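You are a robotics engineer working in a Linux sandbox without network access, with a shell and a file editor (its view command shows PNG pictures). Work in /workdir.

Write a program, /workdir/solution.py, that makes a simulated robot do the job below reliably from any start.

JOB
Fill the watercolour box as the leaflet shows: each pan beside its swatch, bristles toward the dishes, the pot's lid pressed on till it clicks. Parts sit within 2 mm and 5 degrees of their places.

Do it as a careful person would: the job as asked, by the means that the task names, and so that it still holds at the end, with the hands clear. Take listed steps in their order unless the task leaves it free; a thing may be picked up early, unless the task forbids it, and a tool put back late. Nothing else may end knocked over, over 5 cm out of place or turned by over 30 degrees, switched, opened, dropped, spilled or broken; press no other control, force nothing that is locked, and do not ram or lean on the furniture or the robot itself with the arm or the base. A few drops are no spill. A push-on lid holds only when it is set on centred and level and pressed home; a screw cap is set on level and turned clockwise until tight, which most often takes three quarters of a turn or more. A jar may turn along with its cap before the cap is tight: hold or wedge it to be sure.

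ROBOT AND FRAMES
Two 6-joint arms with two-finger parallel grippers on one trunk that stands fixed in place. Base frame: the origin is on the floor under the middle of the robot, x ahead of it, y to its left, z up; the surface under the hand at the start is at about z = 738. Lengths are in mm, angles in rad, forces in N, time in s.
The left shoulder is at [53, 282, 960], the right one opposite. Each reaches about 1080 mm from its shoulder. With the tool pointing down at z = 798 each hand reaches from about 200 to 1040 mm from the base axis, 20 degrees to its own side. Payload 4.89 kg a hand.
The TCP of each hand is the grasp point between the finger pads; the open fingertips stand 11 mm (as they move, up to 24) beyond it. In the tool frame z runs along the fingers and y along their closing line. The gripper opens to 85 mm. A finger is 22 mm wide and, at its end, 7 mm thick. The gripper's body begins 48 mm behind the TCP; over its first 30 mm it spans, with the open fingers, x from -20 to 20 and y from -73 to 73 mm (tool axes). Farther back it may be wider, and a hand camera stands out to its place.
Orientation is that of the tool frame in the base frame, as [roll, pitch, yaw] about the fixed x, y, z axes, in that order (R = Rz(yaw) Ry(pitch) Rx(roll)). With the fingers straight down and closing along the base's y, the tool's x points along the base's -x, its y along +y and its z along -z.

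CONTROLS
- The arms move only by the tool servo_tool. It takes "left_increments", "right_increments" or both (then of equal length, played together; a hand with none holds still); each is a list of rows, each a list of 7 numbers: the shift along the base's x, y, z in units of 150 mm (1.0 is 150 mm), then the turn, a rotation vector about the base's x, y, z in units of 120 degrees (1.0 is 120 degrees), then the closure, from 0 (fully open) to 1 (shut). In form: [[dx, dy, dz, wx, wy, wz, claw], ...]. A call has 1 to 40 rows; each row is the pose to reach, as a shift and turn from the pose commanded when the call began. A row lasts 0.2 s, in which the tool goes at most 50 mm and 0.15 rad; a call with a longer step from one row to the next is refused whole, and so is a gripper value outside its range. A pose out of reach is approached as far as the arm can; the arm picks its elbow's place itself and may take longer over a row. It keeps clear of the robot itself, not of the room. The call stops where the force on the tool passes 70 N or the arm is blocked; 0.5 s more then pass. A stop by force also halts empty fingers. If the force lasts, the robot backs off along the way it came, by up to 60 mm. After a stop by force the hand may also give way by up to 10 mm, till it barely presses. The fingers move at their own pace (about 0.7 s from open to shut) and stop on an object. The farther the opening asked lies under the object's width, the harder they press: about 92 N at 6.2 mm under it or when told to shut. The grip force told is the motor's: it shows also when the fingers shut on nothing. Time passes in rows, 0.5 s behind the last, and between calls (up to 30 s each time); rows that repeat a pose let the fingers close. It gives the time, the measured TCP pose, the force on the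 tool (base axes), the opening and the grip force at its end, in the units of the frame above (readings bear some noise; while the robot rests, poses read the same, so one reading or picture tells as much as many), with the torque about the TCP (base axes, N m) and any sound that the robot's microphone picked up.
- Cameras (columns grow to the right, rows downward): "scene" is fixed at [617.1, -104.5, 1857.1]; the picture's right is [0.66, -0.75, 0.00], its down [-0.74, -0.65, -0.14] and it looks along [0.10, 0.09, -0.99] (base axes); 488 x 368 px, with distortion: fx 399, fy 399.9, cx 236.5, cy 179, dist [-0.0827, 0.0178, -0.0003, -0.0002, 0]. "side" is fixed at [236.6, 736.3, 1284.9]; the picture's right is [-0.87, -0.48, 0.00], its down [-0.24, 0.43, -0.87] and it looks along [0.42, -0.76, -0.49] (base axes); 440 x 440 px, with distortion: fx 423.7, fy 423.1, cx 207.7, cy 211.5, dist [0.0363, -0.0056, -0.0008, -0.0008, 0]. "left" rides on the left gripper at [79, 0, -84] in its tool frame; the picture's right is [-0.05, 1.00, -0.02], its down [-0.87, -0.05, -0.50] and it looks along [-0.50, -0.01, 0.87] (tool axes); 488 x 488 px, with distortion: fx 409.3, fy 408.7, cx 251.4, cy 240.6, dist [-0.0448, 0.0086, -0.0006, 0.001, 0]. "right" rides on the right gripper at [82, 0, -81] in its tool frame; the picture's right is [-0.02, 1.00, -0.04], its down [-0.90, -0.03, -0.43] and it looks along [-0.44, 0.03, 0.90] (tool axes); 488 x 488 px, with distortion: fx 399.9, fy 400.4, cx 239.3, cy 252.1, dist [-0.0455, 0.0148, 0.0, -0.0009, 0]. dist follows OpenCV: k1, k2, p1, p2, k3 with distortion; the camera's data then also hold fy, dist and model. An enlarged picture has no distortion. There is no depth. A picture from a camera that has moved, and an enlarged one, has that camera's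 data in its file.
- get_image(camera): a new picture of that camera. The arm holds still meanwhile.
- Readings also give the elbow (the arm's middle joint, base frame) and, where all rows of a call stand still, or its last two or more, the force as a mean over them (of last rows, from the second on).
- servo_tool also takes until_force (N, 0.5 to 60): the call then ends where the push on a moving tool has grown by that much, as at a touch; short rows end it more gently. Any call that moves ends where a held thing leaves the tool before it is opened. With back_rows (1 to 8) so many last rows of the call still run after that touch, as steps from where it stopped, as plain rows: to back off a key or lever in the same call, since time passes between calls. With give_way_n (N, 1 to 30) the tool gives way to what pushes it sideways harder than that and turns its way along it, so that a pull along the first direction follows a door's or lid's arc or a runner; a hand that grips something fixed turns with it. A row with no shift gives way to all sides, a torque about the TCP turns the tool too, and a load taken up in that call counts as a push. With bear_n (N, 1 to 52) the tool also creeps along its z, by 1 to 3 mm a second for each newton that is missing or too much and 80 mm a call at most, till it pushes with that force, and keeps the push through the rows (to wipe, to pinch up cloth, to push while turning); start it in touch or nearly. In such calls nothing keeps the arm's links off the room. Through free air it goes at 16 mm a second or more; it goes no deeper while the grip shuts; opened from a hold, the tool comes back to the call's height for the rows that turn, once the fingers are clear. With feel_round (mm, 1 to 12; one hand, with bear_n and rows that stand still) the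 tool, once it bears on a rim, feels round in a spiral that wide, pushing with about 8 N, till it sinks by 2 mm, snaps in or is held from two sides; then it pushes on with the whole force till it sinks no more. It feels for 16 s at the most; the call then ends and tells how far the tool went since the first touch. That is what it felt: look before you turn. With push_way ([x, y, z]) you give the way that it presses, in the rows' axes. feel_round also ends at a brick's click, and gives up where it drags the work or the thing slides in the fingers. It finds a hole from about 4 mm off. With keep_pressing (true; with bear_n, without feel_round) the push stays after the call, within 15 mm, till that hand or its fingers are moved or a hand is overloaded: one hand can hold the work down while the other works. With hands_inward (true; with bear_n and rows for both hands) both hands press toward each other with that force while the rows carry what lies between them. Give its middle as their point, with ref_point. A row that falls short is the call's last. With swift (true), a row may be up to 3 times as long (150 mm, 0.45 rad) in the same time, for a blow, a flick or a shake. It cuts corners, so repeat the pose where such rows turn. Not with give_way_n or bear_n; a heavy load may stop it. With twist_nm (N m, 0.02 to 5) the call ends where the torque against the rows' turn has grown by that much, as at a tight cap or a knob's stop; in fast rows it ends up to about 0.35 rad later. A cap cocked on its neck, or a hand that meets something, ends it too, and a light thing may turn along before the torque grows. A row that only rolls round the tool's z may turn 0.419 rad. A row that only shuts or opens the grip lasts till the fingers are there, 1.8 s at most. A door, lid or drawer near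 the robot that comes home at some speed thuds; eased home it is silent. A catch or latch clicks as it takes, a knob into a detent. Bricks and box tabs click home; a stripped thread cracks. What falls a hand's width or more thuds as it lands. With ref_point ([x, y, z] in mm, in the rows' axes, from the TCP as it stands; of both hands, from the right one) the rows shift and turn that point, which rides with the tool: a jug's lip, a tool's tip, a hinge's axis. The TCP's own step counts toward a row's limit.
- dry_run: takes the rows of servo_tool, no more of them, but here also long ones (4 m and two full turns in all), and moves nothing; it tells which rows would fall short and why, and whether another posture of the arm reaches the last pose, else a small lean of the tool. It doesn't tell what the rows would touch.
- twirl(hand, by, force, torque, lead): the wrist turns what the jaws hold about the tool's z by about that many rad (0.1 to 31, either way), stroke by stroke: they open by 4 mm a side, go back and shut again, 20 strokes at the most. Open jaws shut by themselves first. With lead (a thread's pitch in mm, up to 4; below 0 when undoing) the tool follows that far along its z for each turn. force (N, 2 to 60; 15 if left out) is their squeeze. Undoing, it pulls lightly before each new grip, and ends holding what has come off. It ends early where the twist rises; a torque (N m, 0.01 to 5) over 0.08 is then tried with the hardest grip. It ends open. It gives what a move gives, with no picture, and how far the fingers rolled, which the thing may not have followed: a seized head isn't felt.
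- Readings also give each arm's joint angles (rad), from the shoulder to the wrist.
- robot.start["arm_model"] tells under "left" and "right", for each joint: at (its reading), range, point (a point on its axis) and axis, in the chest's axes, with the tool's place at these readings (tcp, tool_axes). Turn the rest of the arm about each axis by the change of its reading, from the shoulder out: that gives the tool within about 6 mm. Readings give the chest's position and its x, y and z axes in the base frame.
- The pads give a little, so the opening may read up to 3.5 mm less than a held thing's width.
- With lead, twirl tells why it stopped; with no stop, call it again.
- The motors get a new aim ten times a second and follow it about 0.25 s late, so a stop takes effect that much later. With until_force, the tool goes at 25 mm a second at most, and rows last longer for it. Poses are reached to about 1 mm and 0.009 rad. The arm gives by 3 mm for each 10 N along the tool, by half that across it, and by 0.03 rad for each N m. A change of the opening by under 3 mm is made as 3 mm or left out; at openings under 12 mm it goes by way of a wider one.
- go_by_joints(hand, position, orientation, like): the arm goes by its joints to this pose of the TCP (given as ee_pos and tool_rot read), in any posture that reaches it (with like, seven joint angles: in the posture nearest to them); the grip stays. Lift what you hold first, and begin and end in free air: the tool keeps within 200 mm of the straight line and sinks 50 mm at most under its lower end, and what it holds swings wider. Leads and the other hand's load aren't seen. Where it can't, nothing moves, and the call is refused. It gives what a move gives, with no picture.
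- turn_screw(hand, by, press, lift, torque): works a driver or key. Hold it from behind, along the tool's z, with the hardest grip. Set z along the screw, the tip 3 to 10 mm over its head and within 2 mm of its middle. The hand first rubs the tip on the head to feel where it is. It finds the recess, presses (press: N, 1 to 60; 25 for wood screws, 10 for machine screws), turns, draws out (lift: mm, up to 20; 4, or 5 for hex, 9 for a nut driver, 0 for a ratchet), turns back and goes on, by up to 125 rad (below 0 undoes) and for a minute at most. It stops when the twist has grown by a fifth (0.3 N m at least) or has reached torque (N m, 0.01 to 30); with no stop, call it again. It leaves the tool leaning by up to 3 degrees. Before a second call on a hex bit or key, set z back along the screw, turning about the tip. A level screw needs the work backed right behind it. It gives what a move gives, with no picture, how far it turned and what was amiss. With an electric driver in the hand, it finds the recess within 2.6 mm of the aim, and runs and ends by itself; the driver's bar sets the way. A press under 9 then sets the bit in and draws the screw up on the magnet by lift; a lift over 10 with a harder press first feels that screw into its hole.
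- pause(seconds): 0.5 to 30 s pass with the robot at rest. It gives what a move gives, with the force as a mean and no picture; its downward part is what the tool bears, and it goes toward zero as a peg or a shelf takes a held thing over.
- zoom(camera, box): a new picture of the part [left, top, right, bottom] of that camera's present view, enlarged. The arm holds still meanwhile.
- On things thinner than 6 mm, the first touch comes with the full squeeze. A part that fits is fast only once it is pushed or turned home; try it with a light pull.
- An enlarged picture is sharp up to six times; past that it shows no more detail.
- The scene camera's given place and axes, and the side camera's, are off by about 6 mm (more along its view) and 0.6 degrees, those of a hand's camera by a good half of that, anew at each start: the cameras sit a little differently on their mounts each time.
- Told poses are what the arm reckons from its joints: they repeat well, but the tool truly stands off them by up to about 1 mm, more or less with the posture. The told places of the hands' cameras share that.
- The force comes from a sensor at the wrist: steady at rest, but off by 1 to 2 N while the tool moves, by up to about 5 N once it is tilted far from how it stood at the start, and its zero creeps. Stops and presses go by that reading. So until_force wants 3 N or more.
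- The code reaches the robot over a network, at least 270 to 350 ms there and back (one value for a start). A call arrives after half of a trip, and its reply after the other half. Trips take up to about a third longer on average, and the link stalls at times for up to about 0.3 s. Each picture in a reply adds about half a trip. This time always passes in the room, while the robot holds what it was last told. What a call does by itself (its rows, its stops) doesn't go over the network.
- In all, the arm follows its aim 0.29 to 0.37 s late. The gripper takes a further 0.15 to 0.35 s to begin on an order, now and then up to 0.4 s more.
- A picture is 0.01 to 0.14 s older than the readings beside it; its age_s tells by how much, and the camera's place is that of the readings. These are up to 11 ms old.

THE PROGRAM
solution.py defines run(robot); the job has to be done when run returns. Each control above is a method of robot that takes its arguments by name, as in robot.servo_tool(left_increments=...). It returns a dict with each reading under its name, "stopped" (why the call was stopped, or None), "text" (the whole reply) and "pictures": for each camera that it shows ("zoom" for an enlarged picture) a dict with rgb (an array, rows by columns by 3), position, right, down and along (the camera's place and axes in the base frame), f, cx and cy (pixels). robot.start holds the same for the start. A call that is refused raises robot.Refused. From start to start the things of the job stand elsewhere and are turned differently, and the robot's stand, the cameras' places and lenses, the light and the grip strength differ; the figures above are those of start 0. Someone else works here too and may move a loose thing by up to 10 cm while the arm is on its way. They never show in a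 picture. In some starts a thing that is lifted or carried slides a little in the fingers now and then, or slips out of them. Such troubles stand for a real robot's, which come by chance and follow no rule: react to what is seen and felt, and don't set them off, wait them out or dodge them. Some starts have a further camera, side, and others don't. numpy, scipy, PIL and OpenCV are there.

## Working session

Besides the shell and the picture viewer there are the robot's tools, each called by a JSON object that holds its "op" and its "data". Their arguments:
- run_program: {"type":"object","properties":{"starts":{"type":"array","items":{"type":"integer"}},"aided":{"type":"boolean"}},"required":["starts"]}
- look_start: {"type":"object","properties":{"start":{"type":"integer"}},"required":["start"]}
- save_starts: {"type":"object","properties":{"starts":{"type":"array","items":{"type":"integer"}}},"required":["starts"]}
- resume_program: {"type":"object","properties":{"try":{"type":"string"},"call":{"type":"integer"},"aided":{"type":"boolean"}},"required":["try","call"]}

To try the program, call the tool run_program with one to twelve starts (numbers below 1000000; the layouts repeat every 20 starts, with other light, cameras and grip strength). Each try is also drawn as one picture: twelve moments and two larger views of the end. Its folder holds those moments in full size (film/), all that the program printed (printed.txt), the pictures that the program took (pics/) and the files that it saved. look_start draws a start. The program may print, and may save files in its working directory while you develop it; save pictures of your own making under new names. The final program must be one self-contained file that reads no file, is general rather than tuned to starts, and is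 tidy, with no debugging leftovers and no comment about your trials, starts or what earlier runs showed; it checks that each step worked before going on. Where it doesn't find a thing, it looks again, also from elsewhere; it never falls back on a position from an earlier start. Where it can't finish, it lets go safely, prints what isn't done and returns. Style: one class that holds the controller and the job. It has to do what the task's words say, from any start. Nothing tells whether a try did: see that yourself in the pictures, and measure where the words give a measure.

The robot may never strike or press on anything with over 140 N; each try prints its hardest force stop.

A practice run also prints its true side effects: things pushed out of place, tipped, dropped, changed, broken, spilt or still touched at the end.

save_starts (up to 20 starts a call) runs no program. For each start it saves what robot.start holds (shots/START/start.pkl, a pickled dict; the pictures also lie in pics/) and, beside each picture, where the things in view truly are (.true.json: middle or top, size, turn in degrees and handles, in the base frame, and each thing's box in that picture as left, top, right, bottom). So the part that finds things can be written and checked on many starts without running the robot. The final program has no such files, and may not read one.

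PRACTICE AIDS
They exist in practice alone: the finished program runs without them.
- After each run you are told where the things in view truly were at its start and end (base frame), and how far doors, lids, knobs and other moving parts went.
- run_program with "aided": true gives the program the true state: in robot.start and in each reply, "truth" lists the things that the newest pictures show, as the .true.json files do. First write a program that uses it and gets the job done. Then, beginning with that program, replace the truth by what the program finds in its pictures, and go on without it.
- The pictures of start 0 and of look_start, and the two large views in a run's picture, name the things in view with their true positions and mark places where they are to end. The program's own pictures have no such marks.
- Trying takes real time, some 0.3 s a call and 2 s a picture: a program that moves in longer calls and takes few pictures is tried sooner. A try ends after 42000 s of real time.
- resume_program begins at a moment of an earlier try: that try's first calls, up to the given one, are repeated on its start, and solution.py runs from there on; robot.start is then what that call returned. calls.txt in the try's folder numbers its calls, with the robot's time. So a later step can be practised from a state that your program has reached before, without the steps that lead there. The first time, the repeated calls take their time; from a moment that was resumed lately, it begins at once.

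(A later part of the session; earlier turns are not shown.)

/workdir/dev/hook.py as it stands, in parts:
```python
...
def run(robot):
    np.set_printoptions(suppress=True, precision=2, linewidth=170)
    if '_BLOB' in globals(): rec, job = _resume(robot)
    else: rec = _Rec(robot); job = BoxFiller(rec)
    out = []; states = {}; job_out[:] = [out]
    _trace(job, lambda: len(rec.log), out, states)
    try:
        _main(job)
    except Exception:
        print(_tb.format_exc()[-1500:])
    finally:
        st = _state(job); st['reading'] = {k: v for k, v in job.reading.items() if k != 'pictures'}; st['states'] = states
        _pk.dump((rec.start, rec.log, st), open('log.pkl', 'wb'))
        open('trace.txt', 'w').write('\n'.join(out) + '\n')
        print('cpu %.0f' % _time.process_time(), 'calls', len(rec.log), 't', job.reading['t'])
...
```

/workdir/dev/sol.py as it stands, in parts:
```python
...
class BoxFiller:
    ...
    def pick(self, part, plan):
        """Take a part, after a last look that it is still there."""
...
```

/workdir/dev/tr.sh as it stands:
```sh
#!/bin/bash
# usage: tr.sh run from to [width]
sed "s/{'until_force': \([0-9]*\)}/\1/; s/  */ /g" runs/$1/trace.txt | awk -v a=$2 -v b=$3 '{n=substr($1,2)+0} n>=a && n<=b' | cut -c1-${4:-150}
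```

{"op": "run_program", "data": {"starts": [1,2,3,4,9,11,14,15,16,34]}}

```text
start 1: the program ran to its end; ended at 756 s after 354 calls; force stops 0; side effects: none; picture: runs/014_start1/film.png
truly, at the start (base frame, mm): pan rail middle [952.0, 240.0, 753.0], turned -110.0 degrees; pan rail middle [838.0, 187.0, 753.0], turned 77.0 degrees; blue paint pan middle [801.0, -310.0, 754.0], turned 134.0 degrees; red paint pan middle [656.0, -227.0, 754.0], turned -39.0 degrees; black paint pan middle [718.0, -423.0, 754.0], turned -48.0 degrees; beige paint pan middle [709.0, -522.0, 744.0], turned 105.0 degrees; yellow paint pan middle [680.0, -317.0, 754.0], turned 118.0 degrees; teal paint pan middle [654.0, -385.0, 754.0], turned -16.0 degrees; pink paint pan middle [852.0, -418.0, 754.0], turned -83.0 degrees; brown paint pan middle [740.0, -455.0, 754.0], turned 42.0 degrees; green paint pan middle [754.0, -270.0, 754.0], turned 149.0 degrees; grey paint pan middle [741.0, -336.0, 754.0], turned 89.0 degrees; orange paint pan middle [819.0, -471.0, 754.0], turned -16.0 degrees; purple paint pan middle [801.0, -364.0, 754.0], turned 19.0 degrees; paint dish middle [881.0, -318.0, 756.0], turned -8.0 degrees; paint dish middle [916.0, -418.0, 756.0], turned -175.0 degrees
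truly, at the end (base frame, mm): pan rail middle [745.0, -61.0, 766.0], turned 88.0 degrees; pan rail middle [836.0, -63.0, 766.0], turned -92.0 degrees; blue paint pan middle [836.0, -49.0, 773.0], turned -91.0 degrees; red paint pan middle [656.0, -227.0, 754.0], turned -39.0 degrees; black paint pan middle [834.0, -130.0, 773.0], turned 89.0 degrees; beige paint pan middle [709.0, -522.0, 744.0], turned 105.0 degrees; yellow paint pan middle [747.0, 3.0, 777.0], turned 88.0 degrees; teal paint pan middle [837.0, -22.0, 773.0], turned 89.0 degrees; pink paint pan middle [745.0, -75.0, 773.0], turned -91.0 degrees; brown paint pan middle [836.0, -76.0, 773.0], turned 89.0 degrees; green paint pan middle [838.0, 5.0, 773.0], turned 89.0 degrees; grey paint pan middle [834.0, -103.0, 773.0], turned -91.0 degrees; orange paint pan middle [819.0, -471.0, 754.0], turned -16.0 degrees; purple paint pan middle [801.0, -364.0, 754.0], turned 19.0 degrees; paint dish middle [881.0, -318.0, 756.0], turned -8.0 degrees; paint dish middle [916.0, -418.0, 756.0], turned -175.0 degrees
box at [790.3 -60.8 763.7], turned -1.31 deg, scale 0.9658, scatter 0.23 mm
near pan 1: the pan slipped out of the fingers
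nce, seat), 24)
               for seat in self.unfilled())
  File "solution.py", line 1415, in <genexpr>
    return all(self.attempt(seat.name, partial(self.advance, seat), 24)
               ~~~~~~~~~~~~^^^^^^^^^^^^^^^^^^^^^^^^^^^^^^^^^^^^^^^^^^^^
  File "solution.py", line 1405, in attempt
    if action():
       ~~~~~~^^
  File "solution.py", line 1457, in g
    try: r = f(*a, **k)
             ~^^^^^^^^^
  File "solution.py", line 1257, in recover
    self.search(part)
    ~~~~~~~~~~~^^^^^^
  File "solution.py", line 1455, in g
    if before: before(*a)
               ~~~~~~^^^^
  File "solution.py", line 1475, in <lambda>
    wrap('search', None, lambda p, *a: say('search', np.round(p)))
                                                     ~~~~~~~~^^^
    return _wrapfunc(a, 'round', decimals=decimals, out=out)
    return _wrapit(obj, method, *args, **kwds)
    result = getattr(arr, method)(*args, **kwds)
TypeError: loop of ufunc does not support argument 0 of type types.SimpleNamespace which has no callable rint method

cpu 64 calls 354 t 755.5

start 2: the program ran to its end; ended at 918 s after 442 calls; force stops 0; side effects: none; picture: runs/014_start2/film.png
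truly, at the start (base frame, mm): pan rail middle [760.0, 328.0, 755.0], turned 87.0 degrees; pan rail middle [678.0, 328.0, 755.0], turned 92.0 degrees; blue paint pan middle [456.0, -105.0, 751.0], turned 103.0 degrees; red paint pan middle [484.0, -273.0, 756.0], turned 159.0 degrees; black paint pan middle [578.0, -157.0, 756.0], turned -7.0 degrees; beige paint pan middle [438.0, -320.0, 748.0], turned 84.0 degrees; yellow paint pan middle [673.0, -220.0, 756.0], turned -122.0 degrees; teal paint pan middle [553.0, -260.0, 756.0], turned 86.0 degrees; pink paint pan middle [592.0, -291.0, 756.0], turned 119.0 degrees; brown paint pan middle [629.0, -337.0, 756.0], turned -1.0 degrees; green paint pan middle [633.0, -170.0, 756.0], turned -92.0 degrees; grey paint pan middle [593.0, -215.0, 756.0], turned -13.0 degrees; orange paint pan middle [660.0, -267.0, 756.0], turned 111.0 degrees; purple paint pan middle [481.0, -201.0, 756.0], turned -16.0 degrees; paint dish middle [751.0, -151.0, 758.0], turned 31.0 degrees; paint dish middle [746.0, -229.0, 758.0], turned -104.0 degrees
truly, at the end (base frame, mm): pan rail middle [588.0, 74.0, 768.0], turned -92.0 degrees; pan rail middle [682.0, 71.0, 768.0], turned -92.0 degrees; blue paint pan middle [683.0, 85.0, 776.0], turned 88.0 degrees; red paint pan middle [589.0, 88.0, 776.0], turned -92.0 degrees; black paint pan middle [679.0, 2.0, 776.0], turned 88.0 degrees; beige paint pan middle [501.0, -141.0, 758.0], turned -126.0 degrees; yellow paint pan middle [591.0, 144.0, 776.0], turned -92.0 degrees; teal paint pan middle [683.0, 113.0, 776.0], turned 88.0 degrees; pink paint pan middle [588.0, 60.0, 776.0], turned 88.0 degrees; brown paint pan middle [681.0, 57.0, 776.0], turned 88.0 degrees; green paint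 pan middle [684.0, 140.0, 776.0], turned -92.0 degrees; grey paint pan middle [681.0, 29.0, 776.0], turned 87.0 degrees; orange paint pan middle [590.0, 116.0, 776.0], turned -92.0 degrees; purple paint pan middle [587.0, 32.0, 776.0], turned 88.0 degrees; paint dish middle [751.0, -151.0, 758.0], turned 31.0 degrees; paint dish middle [746.0, -229.0, 758.0], turned -104.0 degrees
box at [635.8  72.9 765. ], turned -2.44 deg, scale 0.9871, scatter 0.28 mm
near pan 6: the pan slipped out of the fingers
nce, seat), 24)
               for seat in self.unfilled())
  File "solution.py", line 1415, in <genexpr>
    return all(self.attempt(seat.name, partial(self.advance, seat), 24)
               ~~~~~~~~~~~~^^^^^^^^^^^^^^^^^^^^^^^^^^^^^^^^^^^^^^^^^^^^
  File "solution.py", line 1405, in attempt
    if action():
       ~~~~~~^^
  File "solution.py", line 1457, in g
    try: r = f(*a, **k)
             ~^^^^^^^^^
  File "solution.py", line 1257, in recover
    self.search(part)
    ~~~~~~~~~~~^^^^^^
  File "solution.py", line 1455, in g
    if before: before(*a)
               ~~~~~~^^^^
  File "solution.py", line 1475, in <lambda>
    wrap('search', None, lambda p, *a: say('search', np.round(p)))
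                                                     ~~~~~~~~^^^
    return _wrapfunc(a, 'round', decimals=decimals, out=out)
    return _wrapit(obj, method, *args, **kwds)
    result = getattr(arr, method)(*args, **kwds)
TypeError: loop of ufunc does not support argument 0 of type types.SimpleNamespace which has no callable rint method

cpu 81 calls 442 t 918.3

start 3: the program ran to its end; ended at 687 s after 337 calls; force stops 0; side effects: none; picture: runs/014_start3/film.png
truly, at the start (base frame, mm): pan rail middle [793.0, 374.0, 763.0], turned 104.0 degrees; pan rail middle [691.0, 371.0, 763.0], turned 111.0 degrees; blue paint pan middle [545.0, -178.0, 754.0], turned -97.0 degrees; red paint pan middle [558.0, -247.0, 754.0], turned 163.0 degrees; black paint pan middle [560.0, -370.0, 754.0], turned -151.0 degrees; beige paint pan middle [772.0, -267.0, 764.0], turned 13.0 degrees; yellow paint pan middle [748.0, -228.0, 764.0], turned -48.0 degrees; teal paint pan middle [616.0, -394.0, 764.0], turned -30.0 degrees; pink paint pan middle [707.0, -262.0, 764.0], turned 112.0 degrees; brown paint pan middle [753.0, -314.0, 764.0], turned 70.0 degrees; green paint pan middle [702.0, -313.0, 764.0], turned -56.0 degrees; grey paint pan middle [673.0, -227.0, 764.0], turned -116.0 degrees; orange paint pan middle [715.0, -376.0, 764.0], turned 135.0 degrees; purple paint pan middle [734.0, -434.0, 756.0], turned 73.0 degrees; paint dish middle [850.0, -201.0, 766.0], turned 172.0 degrees; paint dish middle [855.0, -289.0, 766.0], turned -175.0 degrees
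truly, at the end (base frame, mm): pan rail middle [756.0, 24.0, 776.0], turned 97.0 degrees; pan rail middle [664.0, 13.0, 776.0], turned 97.0 degrees; blue paint pan middle [755.0, 38.0, 784.0], turned -83.0 degrees; red paint pan middle [558.0, -247.0, 754.0], turned 163.0 degrees; black paint pan middle [560.0, -370.0, 754.0], turned -151.0 degrees; beige paint pan middle [772.0, -267.0, 764.0], turned 13.0 degrees; yellow paint pan middle [748.0, -228.0, 764.0], turned -48.0 degrees; teal paint pan middle [751.0, 66.0, 784.0], turned 97.0 degrees; pink paint pan middle [707.0, -262.0, 764.0], turned 112.0 degrees; brown paint pan middle [758.0, 10.0, 784.0], turned 97.0 degrees; green paint pan middle [748.0, 93.0, 784.0], turned -83.0 degrees; grey paint pan middle [761.0, -17.0, 784.0], turned -83.0 degrees; orange paint pan middle [715.0, -376.0, 764.0], turned 135.0 degrees; purple paint pan middle [734.0, -434.0, 756.0], turned 73.0 degrees; paint dish middle [850.0, -201.0, 766.0], turned 172.0 degrees; paint dish middle [855.0, -289.0, 766.0], turned -175.0 degrees
box at [707.6  21.2 773.9], turned 6.86 deg, scale 0.9852, scatter 0.27 mm
nce, seat), 24)
               for seat in self.unfilled())
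  File "solution.py", line 1415, in <genexpr>
    return all(self.attempt(seat.name, partial(self.advance, seat), 24)
               ~~~~~~~~~~~~^^^^^^^^^^^^^^^^^^^^^^^^^^^^^^^^^^^^^^^^^^^^
  File "solution.py", line 1405, in attempt
    if action():
       ~~~~~~^^
  File "solution.py", line 1457, in g
    try: r = f(*a, **k)
             ~^^^^^^^^^
  File "solution.py", line 1359, in advance
    self.search(part)
    ~~~~~~~~~~~^^^^^^
  File "solution.py", line 1455, in g
    if before: before(*a)
               ~~~~~~^^^^
  File "solution.py", line 1475, in <lambda>
    wrap('search', None, lambda p, *a: say('search', np.round(p)))
                                                     ~~~~~~~~^^^
    return _wrapfunc(a, 'round', decimals=decimals, out=out)
    return _wrapit(obj, method, *args, **kwds)
    result = getattr(arr, method)(*args, **kwds)
TypeError: loop of ufunc does not support argument 0 of type types.SimpleNamespace which has no callable rint method

cpu 76 calls 337 t 686.7

start 4: the program ran to its end; ended at 840 s after 415 calls; force stops 0; side effects: none; picture: runs/014_start4/film.png
truly, at the start (base frame, mm): pan rail middle [803.0, 438.0, 761.0], turned -42.0 degrees; pan rail middle [671.0, 446.0, 762.0], turned -55.0 degrees; blue paint pan middle [649.0, -145.0, 763.0], turned -27.0 degrees; red paint pan middle [498.0, -137.0, 758.0], turned 126.0 degrees; black paint pan middle [627.0, -264.0, 763.0], turned -132.0 degrees; beige paint pan middle [493.0, -250.0, 753.0], turned 61.0 degrees; yellow paint pan middle [685.0, -197.0, 763.0], turned -97.0 degrees; teal paint pan middle [587.0, -131.0, 763.0], turned 52.0 degrees; pink paint pan middle [610.0, -176.0, 763.0], turned 139.0 degrees; brown paint pan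 middle [632.0, -78.0, 763.0], turned 17.0 degrees; green paint pan middle [684.0, -51.0, 763.0], turned -31.0 degrees; grey paint pan middle [528.0, -43.0, 763.0], turned -98.0 degrees; orange paint pan middle [698.0, -135.0, 763.0], turned 103.0 degrees; purple paint pan middle [690.0, -258.0, 763.0], turned 58.0 degrees; paint dish middle [754.0, -117.0, 765.0], turned 176.0 degrees; paint dish middle [766.0, -189.0, 765.0], turned 100.0 degrees
truly, at the end (base frame, mm): pan rail middle [606.0, 152.0, 775.0], turned -86.0 degrees; pan rail middle [698.0, 159.0, 775.0], turned -86.0 degrees; blue paint pan middle [697.0, 172.0, 783.0], turned -86.0 degrees; red paint pan middle [470.0, -61.0, 753.0], turned 131.0 degrees; black paint pan middle [703.0, 89.0, 783.0], turned -86.0 degrees; beige paint pan middle [493.0, -250.0, 753.0], turned 61.0 degrees; yellow paint pan middle [601.0, 222.0, 783.0], turned -85.0 degrees; teal paint pan middle [695.0, 200.0, 783.0], turned 94.0 degrees; pink paint pan middle [607.0, 138.0, 783.0], turned 94.0 degrees; brown paint pan middle [700.0, 145.0, 783.0], turned 94.0 degrees; green paint pan middle [694.0, 228.0, 783.0], turned -86.0 degrees; grey paint pan middle [701.0, 117.0, 783.0], turned -86.0 degrees; orange paint pan middle [602.0, 194.0, 783.0], turned 94.0 degrees; purple paint pan middle [690.0, -258.0, 763.0], turned 58.0 degrees; paint dish middle [754.0, -117.0, 765.0], turned 176.0 degrees; paint dish middle [766.0, -189.0, 765.0], turned 100.0 degrees
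box at [652.8 157.6 773. ], turned 3.79 deg, scale 0.9923, scatter 0.21 mm
near pan 3: the pan is no longer where it was
nce, seat), 24)
               for seat in self.unfilled())
  File "solution.py", line 1415, in <genexpr>
    return all(self.attempt(seat.name, partial(self.advance, seat), 24)
               ~~~~~~~~~~~~^^^^^^^^^^^^^^^^^^^^^^^^^^^^^^^^^^^^^^^^^^^^
  File "solution.py", line 1405, in attempt
    if action():
       ~~~~~~^^
  File "solution.py", line 1457, in g
    try: r = f(*a, **k)
             ~^^^^^^^^^
  File "solution.py", line 1359, in advance
    self.search(part)
    ~~~~~~~~~~~^^^^^^
  File "solution.py", line 1455, in g
    if before: before(*a)
               ~~~~~~^^^^
  File "solution.py", line 1475, in <lambda>
    wrap('search', None, lambda p, *a: say('search', np.round(p)))
                                                     ~~~~~~~~^^^
    return _wrapfunc(a, 'round', decimals=decimals, out=out)
    return _wrapit(obj, method, *args, **kwds)
    result = getattr(arr, method)(*args, **kwds)
TypeError: loop of ufunc does not support argument 0 of type types.SimpleNamespace which has no callable rint method

cpu 72 calls 415 t 838.9

start 9: the program ran to its end; ended at 1553 s after 819 calls; force stops 0; side effects: none; picture: runs/014_start9/film.png
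truly, at the start (base frame, mm): pan rail middle [846.0, 195.0, 763.0], turned -44.0 degrees; pan rail middle [721.0, 213.0, 763.0], turned 84.0 degrees; blue paint pan middle [454.0, -206.0, 754.0], turned 170.0 degrees; red paint pan middle [426.0, -337.0, 754.0], turned -161.0 degrees; black paint pan middle [465.0, -370.0, 754.0], turned 161.0 degrees; beige paint pan middle [603.0, -366.0, 764.0], turned -166.0 degrees; yellow paint pan middle [584.0, -243.0, 764.0], turned -117.0 degrees; teal paint pan middle [668.0, -437.0, 764.0], turned -138.0 degrees; pink paint pan middle [684.0, -262.0, 764.0], turned -46.0 degrees; brown paint pan middle [609.0, -305.0, 764.0], turned 175.0 degrees; green paint pan middle [680.0, -322.0, 764.0], turned -161.0 degrees; grey paint pan middle [574.0, -441.0, 764.0], turned 21.0 degrees; orange paint pan middle [654.0, -390.0, 764.0], turned -19.0 degrees; purple paint pan middle [528.0, -400.0, 764.0], turned 129.0 degrees; paint dish middle [732.0, -307.0, 766.0], turned -106.0 degrees; paint dish middle [743.0, -409.0, 766.0], turned 132.0 degrees
truly, at the end (base frame, mm): pan rail middle [847.0, 195.0, 762.0], turned -44.0 degrees; pan rail middle [570.0, 144.0, 772.0], turned -95.0 degrees; blue paint pan middle [454.0, -206.0, 754.0], turned 170.0 degrees; red paint pan middle [426.0, -337.0, 754.0], turned -161.0 degrees; black paint pan middle [465.0, -370.0, 754.0], turned 161.0 degrees; beige paint pan middle [602.0, -366.0, 764.0], turned -166.0 degrees; yellow paint pan middle [583.0, -244.0, 764.0], turned -117.0 degrees; teal paint pan middle [668.0, -437.0, 764.0], turned -138.0 degrees; pink paint pan middle [683.0, -263.0, 764.0], turned -46.0 degrees; brown paint pan middle [608.0, -305.0, 764.0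], turned 175.0 degrees; green paint pan middle [680.0, -323.0, 764.0], turned -161.0 degrees; grey paint pan middle [574.0, -442.0, 764.0], turned 21.0 degrees; orange paint pan middle [654.0, -391.0, 764.0], turned -19.0 degrees; purple paint pan middle [527.0, -401.0, 764.0], turned 129.0 degrees; paint dish middle [732.0, -308.0, 766.0], turned -106.0 degrees; paint dish middle [742.0, -410.0, 766.0], turned 132.0 degrees
box at [665.8 -36.8 773.6], turned -5.04 deg, scale 0.9764, scatter 0.21 mm
far rail: the rail does not go in
far rail: the rail does not go in
far rail: the rail does not go in
far rail: the rail does not go in
far rail: the rail does not go in
far rail: the rail does not go in
far rail: the rail does not go in
far rail: the rail does not go in
far rail: the rail does not go in
far rail: the rail does not go in
far rail: the rail does not go in
far rail: the rail does not go in
Not done: far rail, near rail, far brush, near brush, far pan 4, far pan 1, far pan 2, far pan 3, far pan 5, far pan 6, near pan 4, near pan 1, near pan 2, near pan 3, near pan 5, near pan 6, middle dish, near dish, pot, lid
cpu 88 calls 819 t 1552.6

start 11: the program ran to its end; ended at 1278 s after 627 calls; force stops 0; side effects: none; picture: runs/014_start11/film.png
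truly, at the start (base frame, mm): pan rail middle [797.0, 261.0, 751.0], turned 6.0 degrees; pan rail middle [707.0, 406.0, 751.0], turned -128.0 degrees; blue paint pan middle [666.0, -199.0, 752.0], turned 131.0 degrees; red paint pan middle [586.0, -240.0, 752.0], turned -143.0 degrees; black paint pan middle [647.0, -321.0, 752.0], turned 127.0 degrees; beige paint pan middle [512.0, -372.0, 742.0], turned 116.0 degrees; yellow paint pan middle [735.0, -181.0, 752.0], turned 25.0 degrees; teal paint pan middle [558.0, -104.0, 752.0], turned -176.0 degrees; pink paint pan middle [686.0, -366.0, 752.0], turned -1.0 degrees; brown paint pan middle [757.0, -254.0, 752.0], turned 7.0 degrees; green paint pan middle [730.0, -347.0, 752.0], turned 170.0 degrees; grey paint pan middle [593.0, -294.0, 752.0], turned -128.0 degrees; orange paint pan middle [749.0, -307.0, 752.0], turned -102.0 degrees; purple paint pan middle [638.0, -266.0, 752.0], turned -120.0 degrees; paint dish middle [798.0, -189.0, 754.0], turned -100.0 degrees; paint dish middle [812.0, -304.0, 754.0], turned 180.0 degrees
truly, at the end (base frame, mm): pan rail middle [720.0, 41.0, 764.0], turned -84.0 degrees; pan rail middle [627.0, 30.0, 764.0], turned 96.0 degrees; blue paint pan middle [718.0, 55.0, 772.0], turned -84.0 degrees; red paint pan middle [625.0, 44.0, 772.0], turned -84.0 degrees; black paint pan middle [727.0, -29.0, 772.0], turned -84.0 degrees; beige paint pan middle [635.0, -39.0, 772.0], turned -84.0 degrees; yellow paint pan middle [619.0, 100.0, 772.0], turned 96.0 degrees; teal paint pan middle [715.0, 82.0, 772.0], turned -84.0 degrees; pink paint pan middle [628.0, 16.0, 772.0], turned 97.0 degrees; brown paint pan middle [721.0, 27.0, 772.0], turned 96.0 degrees; green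 paint pan middle [712.0, 110.0, 772.0], turned 97.0 degrees; grey paint pan middle [724.0, -1.0, 772.0], turned -83.0 degrees; orange paint pan middle [622.0, 72.0, 772.0], turned -84.0 degrees; purple paint pan middle [632.0, -11.0, 772.0], turned -83.0 degrees; paint dish middle [689.0, -105.0, 765.0], turned -80.0 degrees; paint dish middle [636.0, -110.0, 765.0], turned -159.0 degrees
box at [674.3  36.7 762.6], turned 6.22 deg, scale 0.9971, scatter 0.23 mm
The box is filled.
cpu 95 calls 627 t 1277.4

start 14: the program ran to its end; ended at 366 s after 174 calls; force stops 0; side effects: none; picture: runs/014_start14/film.png
truly, at the start (base frame, mm): pan rail middle [870.0, 221.0, 754.0], turned 89.0 degrees; pan rail middle [799.0, 220.0, 754.0], turned 87.0 degrees; blue paint pan middle [630.0, -236.0, 745.0], turned 163.0 degrees; red paint pan middle [650.0, -344.0, 750.0], turned -59.0 degrees; black paint pan middle [830.0, -280.0, 754.0], turned -100.0 degrees; beige paint pan middle [611.0, -426.0, 745.0], turned 78.0 degrees; yellow paint pan middle [802.0, -359.0, 754.0], turned 15.0 degrees; teal paint pan middle [757.0, -303.0, 754.0], turned -91.0 degrees; pink paint pan middle [740.0, -253.0, 754.0], turned 146.0 degrees; brown paint pan middle [774.0, -458.0, 747.0], turned -60.0 degrees; green paint pan middle [845.0, -224.0, 754.0], turned 121.0 degrees; grey paint pan middle [850.0, -347.0, 754.0], turned -50.0 degrees; orange paint pan middle [687.0, -375.0, 754.0], turned 69.0 degrees; purple paint pan middle [843.0, -452.0, 745.0], turned 27.0 degrees; paint dish middle [914.0, -245.0, 756.0], turned 147.0 degrees; paint dish middle [921.0, -350.0, 756.0], turned -17.0 degrees
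truly, at the end (base frame, mm): pan rail middle [855.0, 195.0, 754.0], turned 89.0 degrees; pan rail middle [799.0, 220.0, 754.0], turned 87.0 degrees; blue paint pan middle [630.0, -236.0, 745.0], turned 163.0 degrees; red paint pan middle [650.0, -344.0, 750.0], turned -59.0 degrees; black paint pan middle [830.0, -280.0, 754.0], turned -100.0 degrees; beige paint pan middle [611.0, -426.0, 745.0], turned 78.0 degrees; yellow paint pan middle [802.0, -359.0, 754.0], turned 15.0 degrees; teal paint pan middle [757.0, -303.0, 754.0], turned -91.0 degrees; pink paint pan middle [740.0, -253.0, 754.0], turned 146.0 degrees; brown paint pan middle [774.0, -458.0, 747.0], turned -60.0 degrees; green paint pan middle [845.0, -224.0, 754.0], turned 121.0 degrees; grey paint pan middle [850.0, -347.0, 754.0], turned -50.0 degrees; orange paint pan middle [687.0, -375.0, 754.0], turned 69.0 degrees; purple paint pan middle [843.0, -452.0, 745.0], turned 27.0 degrees; paint dish middle [914.0, -245.0, 756.0], turned 147.0 degrees; paint dish middle [921.0, -350.0, 756.0], turned -17.0 degrees
box at [791.7 -24.4 763.9], turned 3.99 deg, scale 0.9348, scatter 0.25 mm
far rail: the rail is no longer where it was
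far rail: there is no way to take hold of the rail
far rail: there is no way to take hold of the rail
far rail: there is no way to take hold of the rail
far rail: there is no way to take hold of the rail
far rail: there is no way to take hold of the rail
far rail: there is no way to take hold of the rail
far rail: there is no way to take hold of the rail
far rail: there is no way to take hold of the rail
far rail: there is no way to take hold of the rail
far rail: there is no way to take hold of the rail
far rail: there is no way to take hold of the rail
Not done: far rail, near rail, far brush, near brush, far pan 4, far pan 1, far pan 2, far pan 3, far pan 5, far pan 6, near pan 4, near pan 1, near pan 2, near pan 3, near pan 5, near pan 6, middle dish, near dish, pot, lid
cpu 104 calls 174 t 365.5

start 15: the program ran to its end; ended at 276 s after 138 calls; force stops 0; side effects: none; picture: runs/014_start15/film.png
truly, at the start (base frame, mm): pan rail middle [822.0, 280.0, 746.0], turned -167.0 degrees; pan rail middle [697.0, 236.0, 748.0], turned 107.0 degrees; blue paint pan middle [529.0, -247.0, 739.0], turned -159.0 degrees; red paint pan middle [537.0, -347.0, 739.0], turned 143.0 degrees; black paint pan middle [623.0, -392.0, 749.0], turned -83.0 degrees; beige paint pan middle [614.0, -453.0, 749.0], turned 178.0 degrees; yellow paint pan middle [661.0, -338.0, 749.0], turned -156.0 degrees; teal paint pan middle [682.0, -431.0, 749.0], turned -128.0 degrees; pink paint pan middle [735.0, -313.0, 749.0], turned -101.0 degrees; brown paint pan middle [698.0, -375.0, 749.0], turned -6.0 degrees; green paint pan middle [728.0, -266.0, 749.0], turned 2.0 degrees; grey paint pan middle [650.0, -257.0, 749.0], turned 73.0 degrees; orange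 paint pan middle [747.0, -377.0, 749.0], turned 46.0 degrees; purple paint pan middle [748.0, -434.0, 749.0], turned 30.0 degrees; paint dish middle [811.0, -270.0, 751.0], turned 38.0 degrees; paint dish middle [862.0, -419.0, 751.0], turned -131.0 degrees
truly, at the end (base frame, mm): pan rail middle [822.0, 280.0, 746.0], turned -167.0 degrees; pan rail middle [678.0, 213.0, 748.0], turned 107.0 degrees; blue paint pan middle [529.0, -247.0, 739.0], turned -159.0 degrees; red paint pan middle [537.0, -347.0, 739.0], turned 143.0 degrees; black paint pan middle [623.0, -392.0, 749.0], turned -83.0 degrees; beige paint pan middle [614.0, -453.0, 749.0], turned 178.0 degrees; yellow paint pan middle [661.0, -338.0, 749.0], turned -156.0 degrees; teal paint pan middle [682.0, -431.0, 749.0], turned -128.0 degrees; pink paint pan middle [735.0, -313.0, 749.0], turned -101.0 degrees; brown paint pan middle [698.0, -375.0, 749.0], turned -6.0 degrees; green paint pan middle [728.0, -266.0, 749.0], turned 2.0 degrees; grey paint pan middle [650.0, -257.0, 749.0], turned 73.0 degrees; orange paint pan middle [747.0, -377.0, 749.0], turned 46.0 degrees; purple paint pan middle [748.0, -434.0, 749.0], turned 30.0 degrees; paint dish middle [811.0, -270.0, 751.0], turned 38.0 degrees; paint dish middle [862.0, -419.0, 751.0], turned -131.0 degrees
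box at [683.4 -31.7 758.4], turned 6.96 deg, scale 0.9836, scatter 0.29 mm
far rail: the rail is no longer where it was
nce, seat), 24)
               for seat in self.unfilled())
  File "solution.py", line 1415, in <genexpr>
    return all(self.attempt(seat.name, partial(self.advance, seat), 24)
               ~~~~~~~~~~~~^^^^^^^^^^^^^^^^^^^^^^^^^^^^^^^^^^^^^^^^^^^^
  File "solution.py", line 1405, in attempt
    if action():
       ~~~~~~^^
  File "solution.py", line 1457, in g
    try: r = f(*a, **k)
             ~^^^^^^^^^
  File "solution.py", line 1359, in advance
    self.search(part)
    ~~~~~~~~~~~^^^^^^
  File "solution.py", line 1455, in g
    if before: before(*a)
               ~~~~~~^^^^
  File "solution.py", line 1475, in <lambda>
    wrap('search', None, lambda p, *a: say('search', np.round(p)))
                                                     ~~~~~~~~^^^
    return _wrapfunc(a, 'round', decimals=decimals, out=out)
    return _wrapit(obj, method, *args, **kwds)
    result = getattr(arr, method)(*args, **kwds)
TypeError: loop of ufunc does not support argument 0 of type types.SimpleNamespace which has no callable rint method

cpu 76 calls 138 t 275.9

start 16: the program ran to its end; ended at 414 s after 212 calls; force stops 0; side effects: none; picture: runs/014_start16/film.png
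truly, at the start (base frame, mm): pan rail middle [970.0, 356.0, 757.0], turned -110.0 degrees; pan rail middle [843.0, 324.0, 760.0], turned 70.0 degrees; blue paint pan middle [582.0, -114.0, 752.0], turned -23.0 degrees; red paint pan middle [605.0, -198.0, 752.0], turned 18.0 degrees; black paint pan middle [680.0, -236.0, 761.0], turned 87.0 degrees; beige paint pan middle [610.0, -274.0, 752.0], turned -169.0 degrees; yellow paint pan middle [792.0, -258.0, 761.0], turned -22.0 degrees; teal paint pan middle [762.0, -202.0, 761.0], turned -130.0 degrees; pink paint pan middle [816.0, -202.0, 761.0], turned -151.0 degrees; brown paint pan middle [775.0, -305.0, 761.0], turned 100.0 degrees; green paint pan middle [832.0, -302.0, 761.0], turned 27.0 degrees; grey paint pan middle [806.0, -134.0, 761.0], turned -102.0 degrees; orange paint pan middle [750.0, -151.0, 761.0], turned -81.0 degrees; purple paint pan middle [738.0, -257.0, 761.0], turned 121.0 degrees; paint dish middle [898.0, -156.0, 763.0], turned 29.0 degrees; paint dish middle [880.0, -223.0, 763.0], turned 132.0 degrees
truly, at the end (base frame, mm): pan rail middle [970.0, 356.0, 757.0], turned -110.0 degrees; pan rail middle [843.0, 324.0, 760.0], turned 70.0 degrees; blue paint pan middle [582.0, -114.0, 752.0], turned -23.0 degrees; red paint pan middle [605.0, -198.0, 752.0], turned 18.0 degrees; black paint pan middle [680.0, -236.0, 761.0], turned 87.0 degrees; beige paint pan middle [610.0, -274.0, 752.0], turned -169.0 degrees; yellow paint pan middle [792.0, -258.0, 761.0], turned -22.0 degrees; teal paint pan middle [762.0, -202.0, 761.0], turned -130.0 degrees; pink paint pan middle [816.0, -202.0, 761.0], turned -151.0 degrees; brown paint pan middle [775.0, -305.0, 761.0], turned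 100.0 degrees; green paint pan middle [832.0, -302.0, 761.0], turned 27.0 degrees; grey paint pan middle [806.0, -134.0, 761.0], turned -102.0 degrees; orange paint pan middle [750.0, -151.0, 761.0], turned -81.0 degrees; purple paint pan middle [738.0, -257.0, 761.0], turned 121.0 degrees; paint dish middle [898.0, -156.0, 763.0], turned 29.0 degrees; paint dish middle [880.0, -223.0, 763.0], turned 132.0 degrees
box at [791.8  82.  770.6], turned -1.58 deg, scale 0.9354, scatter 0.22 mm
far rail: a pose is out of reach
far rail: a pose is out of reach
far rail: the pan is no longer where it was
far rail: the pan is no longer where it was
far rail: the pan is no longer where it was
far rail: the pan is no longer where it was
far rail: the pan is no longer where it was
far rail: the pan is no longer where it was
far rail: the pan is no longer where it was
far rail: the pan is no longer where it was
far rail: the pan is no longer where it was
far rail: the pan is no longer where it was
Not done: far rail, near rail, far brush, near brush, far pan 4, far pan 1, far pan 2, far pan 3, far pan 5, far pan 6, near pan 4, near pan 1, near pan 2, near pan 3, near pan 5, near pan 6, middle dish, near dish, pot, lid
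cpu 72 calls 212 t 413.7

start 34: the program ran to its end; ended at 381 s after 195 calls; force stops 0; side effects: none; picture: runs/014_start34/film.png
truly, at the start (base frame, mm): pan rail middle [870.0, 221.0, 754.0], turned 89.0 degrees; pan rail middle [799.0, 220.0, 754.0], turned 87.0 degrees; blue paint pan middle [630.0, -236.0, 745.0], turned 163.0 degrees; red paint pan middle [650.0, -343.0, 750.0], turned -59.0 degrees; black paint pan middle [830.0, -280.0, 754.0], turned -100.0 degrees; beige paint pan middle [611.0, -426.0, 745.0], turned 78.0 degrees; yellow paint pan middle [802.0, -359.0, 754.0], turned 15.0 degrees; teal paint pan middle [757.0, -303.0, 754.0], turned -91.0 degrees; pink paint pan middle [740.0, -253.0, 754.0], turned 146.0 degrees; brown paint pan middle [770.0, -456.0, 747.0], turned -133.0 degrees; green paint pan middle [845.0, -224.0, 754.0], turned 121.0 degrees; grey paint pan middle [850.0, -347.0, 754.0], turned -50.0 degrees; orange paint pan middle [687.0, -375.0, 754.0], turned 69.0 degrees; purple paint pan middle [830.0, -455.0, 747.0], turned 60.0 degrees; paint dish middle [914.0, -245.0, 756.0], turned 147.0 degrees; paint dish middle [921.0, -350.0, 756.0], turned -17.0 degrees
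truly, at the end (base frame, mm): pan rail middle [746.0, -29.0, 766.0], turned 94.0 degrees; pan rail middle [834.0, -23.0, 766.0], turned -86.0 degrees; blue paint pan middle [630.0, -236.0, 745.0], turned 163.0 degrees; red paint pan middle [650.0, -343.0, 750.0], turned -59.0 degrees; black paint pan middle [830.0, -280.0, 754.0], turned -100.0 degrees; beige paint pan middle [611.0, -426.0, 745.0], turned 78.0 degrees; yellow paint pan middle [802.0, -359.0, 754.0], turned 15.0 degrees; teal paint pan middle [757.0, -303.0, 754.0], turned -91.0 degrees; pink paint pan middle [740.0, -253.0, 754.0], turned 146.0 degrees; brown paint pan middle [770.0, -456.0, 747.0], turned -133.0 degrees; green paint pan middle [845.0, -224.0, 754.0], turned 121.0 degrees; grey paint pan middle [850.0, -347.0, 754.0], turned -50.0 degrees; orange paint pan middle [687.0, -375.0, 754.0], turned 69.0 degrees; purple paint pan middle [830.0, -455.0, 747.0], turned 60.0 degrees; paint dish middle [914.0, -245.0, 756.0], turned 147.0 degrees; paint dish middle [921.0, -350.0, 756.0], turned -17.0 degrees
box at [790.6 -24.5 763.5], turned 3.99 deg, scale 0.9311, scatter 0.20 mm
nce, seat), 24)
               for seat in self.unfilled())
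  File "solution.py", line 1415, in <genexpr>
    return all(self.attempt(seat.name, partial(self.advance, seat), 24)
               ~~~~~~~~~~~~^^^^^^^^^^^^^^^^^^^^^^^^^^^^^^^^^^^^^^^^^^^^
  File "solution.py", line 1405, in attempt
    if action():
       ~~~~~~^^
  File "solution.py", line 1457, in g
    try: r = f(*a, **k)
             ~^^^^^^^^^
  File "solution.py", line 1359, in advance
    self.search(part)
    ~~~~~~~~~~~^^^^^^
  File "solution.py", line 1455, in g
    if before: before(*a)
               ~~~~~~^^^^
  File "solution.py", line 1475, in <lambda>
    wrap('search', None, lambda p, *a: say('search', np.round(p)))
                                                     ~~~~~~~~^^^
    return _wrapfunc(a, 'round', decimals=decimals, out=out)
    return _wrapit(obj, method, *args, **kwds)
    result = getattr(arr, method)(*args, **kwds)
TypeError: loop of ufunc does not support argument 0 of type types.SimpleNamespace which has no callable rint method

cpu 67 calls 195 t 380.9
```

```bash
cd /workdir && sed -i "s/say('search', np.round(p))/say('search', p.kind, _rpy(p.pose))/; s/_tb.format_exc()\[-1500:\]/_tb.format_exc()[-500:]/" dev/hook.py
dev/tr.sh 014_start9 115 150 | grep -v discover | head -44; echo; dev/tr.sh 014_start16 110 140 | grep -v "discover\|track_box" | head -24
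```

```text
#129 t=232 == advance far rail cpu 69
#133 t=269 fit inspect rail 2 sup 0.66 n 450 moved [ 0.1 0. 0.2 -0. 0.9 -0.1]
#133 t=269 fit inspect rail 2 sup 0.66 n 210 moved [ 0. -0.7 0.6 0.2 0.5 -0. ]
#133 t=269 inspect True rail [718.2 184.9 763. 0.1 -0.9 173.6] None
#133 t=269 pick left cost 2.0 w 39.1 open 48.1 [717.8 178.1 785.2 179.1 -0.1 -96.4] -> [ 712.1 -34.1 797.8 -180. 0. 85. ]
#135 t=274 fit pick rail 1 sup 0.76 n 190 moved [ 0. 0.3 -0. -0.1 -0. 0.1]
#136 t=278 move left 7 free left [-0.1 0.2 -0. ] F [0.0, -0.1, 0.4] []
#136 t=278 settle [ 0.1 -0.2 0. -0.1 -0.1 -0.1]
#137 t=280 jaws left 34.1 -> 39.2 33.5 F [-0.4, -0.2, 0.5]
#140 t=288 fit check_load rail 1 sup 0.80 n 123 moved [-0.2 0.1 0. -0.2 0. 0.2]
#140 t=288 fit check_load rail 1 sup 0.80 n 123 moved [-0.2 0.1 0.1 -0.2 0. 0.2]
#140 t=288 fit track_box box 1 sup 0.89 n 66 moved [-0.3 -0.2 0. 0. 0. -0. ]
#141 t=291 move left 8 free left [-0.4 -0.5 0.2] F [0.0, -0.2, -1.2] []
#142 t=293 move left 8 free left [ 0.3 0.2 -1.5] F [-0.2, 0.4, 2.6] []
#143 t=294 move left 8 free left [-0.7 -0.2 -1.1] F [-0.3, 1.6, 4.7] []
#144 t=296 move left 8 free left [ 0.2 0.5 -1. ] F [0.2, -1.0, 4.5] []
#145 t=298 move left 8 stopped left [ 0.8 1.6 -6.9] F [1.0, 0.6, 1.1] []
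#147 t=300 fit check_load rail 1 sup 0.80 n 121 moved [-0. -0.1 -0. -1.7 0.2 -0. ]
#147 t=300 fit check_load rail 1 sup 0.80 n 121 moved [-0. -0.2 -0.2 -2. 0.2 -0. ]
#147 t=300 fit track_box box 1 sup 0.89 n 91 moved [-0.4 -0.2 -0.1 0. 0. 0.1]
#148 t=302 move left 8 free left [-0.4 -0.4 0. ] F [-0.3, 0.0, -1.2] []
#149 t=304 move left 8 free left [-0.2 0.5 -1.7] F [-0.3, -0.1, 2.5] []
#150 t=306 move left 8 free left [-0.3 -0.1 -0.9] F [1.1, 0.7, 4.5] []

#119 t=204 == advance far rail cpu 61
#123 t=241 fit inspect pan 2 sup 0.53 n 153 moved [-0.4 1. -3.1 -0.1 -0.5 -0. ]
#123 t=241 fit inspect pan 2 sup 0.55 n 153 moved [ 1.8 -0.2 -0.5 -0. -0. 0. ]
#123 t=241 fit inspect pan 2 sup 0.57 n 152 moved [-0.1 1.6 -4.5 -3. -0.3 -0.3]
#125 t=245 fit inspect pan 3 sup 0.46 n 211 moved [ 0.7 -3. 0.3 -0.1 -0.1 0.2]
#125 t=245 fit inspect pan 3 sup 0.39 n 254 moved [ 1.7 -0.1 0.2 -0.2 0. -0. ]
#125 t=245 fit inspect pan 3 sup 0.48 n 196 moved [ 0.7 -4.5 0.3 -5.8 0. -0.8]
#125 t=245 inspect True pan [718.1 123.5 780.4 88.1 -0.5 88.6] None
#125 t=245 pick left cost 2.7 w 29.0 open 38.0 [ 735.2 123.2 799.3 -179.8 -40.2 178.5] -> [651.8 -78.2 780.3 180. 45. 148.4]
#125 t=245 FAIL advance a pose is out of reach
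#125 t=245 recover
#125 t=245 == advance far rail cpu 62
#129 t=254 fit inspect pan 2 sup 0.39 n 120 moved [ 0.9 0.5 -3.2 0. 0.2 0.3]
#129 t=254 fit inspect pan 2 sup 0.55 n 152 moved [-0.2 0.3 -1.3 -0. -0.2 -0.5]
#129 t=254 fit inspect pan 2 sup 0.48 n 117 moved [ 1.8 0.9 -4.3 -0.2 -4.2 0.3]
#131 t=258 fit inspect pan 3 sup 0.41 n 186 moved [ 0. -0.3 -0.6 0. 0.5 -0.1]
#131 t=258 fit inspect pan 3 sup 0.41 n 261 moved [ 1.6 -0. 0.1 0. 0.2 0.1]
#131 t=258 fit inspect pan 3 sup 0.45 n 153 moved [ 0.8 -1.4 -1.7 -2.5 -4. -0. ]
#133 t=267 fit inspect pan 4 sup 0.55 n 272 moved [-0. -0.4 -0.6 0.1 0.5 -0. ]
#133 t=267 fit inspect pan 4 sup 0.48 n 315 moved [ 1.7 -0. 0. 0. 0.1 0. ]
#133 t=267 fit inspect pan 4 sup 0.47 n 288 moved [-0.8 -1.7 -0.7 -4.8 5.9 -1. ]
#133 t=267 inspect True pan [718.1 123.2 779.8 88.7 -0.6 88.6] None
#133 t=267 pick left cost 2.7 w 29.0 open 38.0 [ 735.4 122.8 798.5 -180. -40.8 178.6] -> [651.8 -78.2 780.3 180. 45. 148.4]
#133 t=267 FAIL advance a pose is out of reach
```

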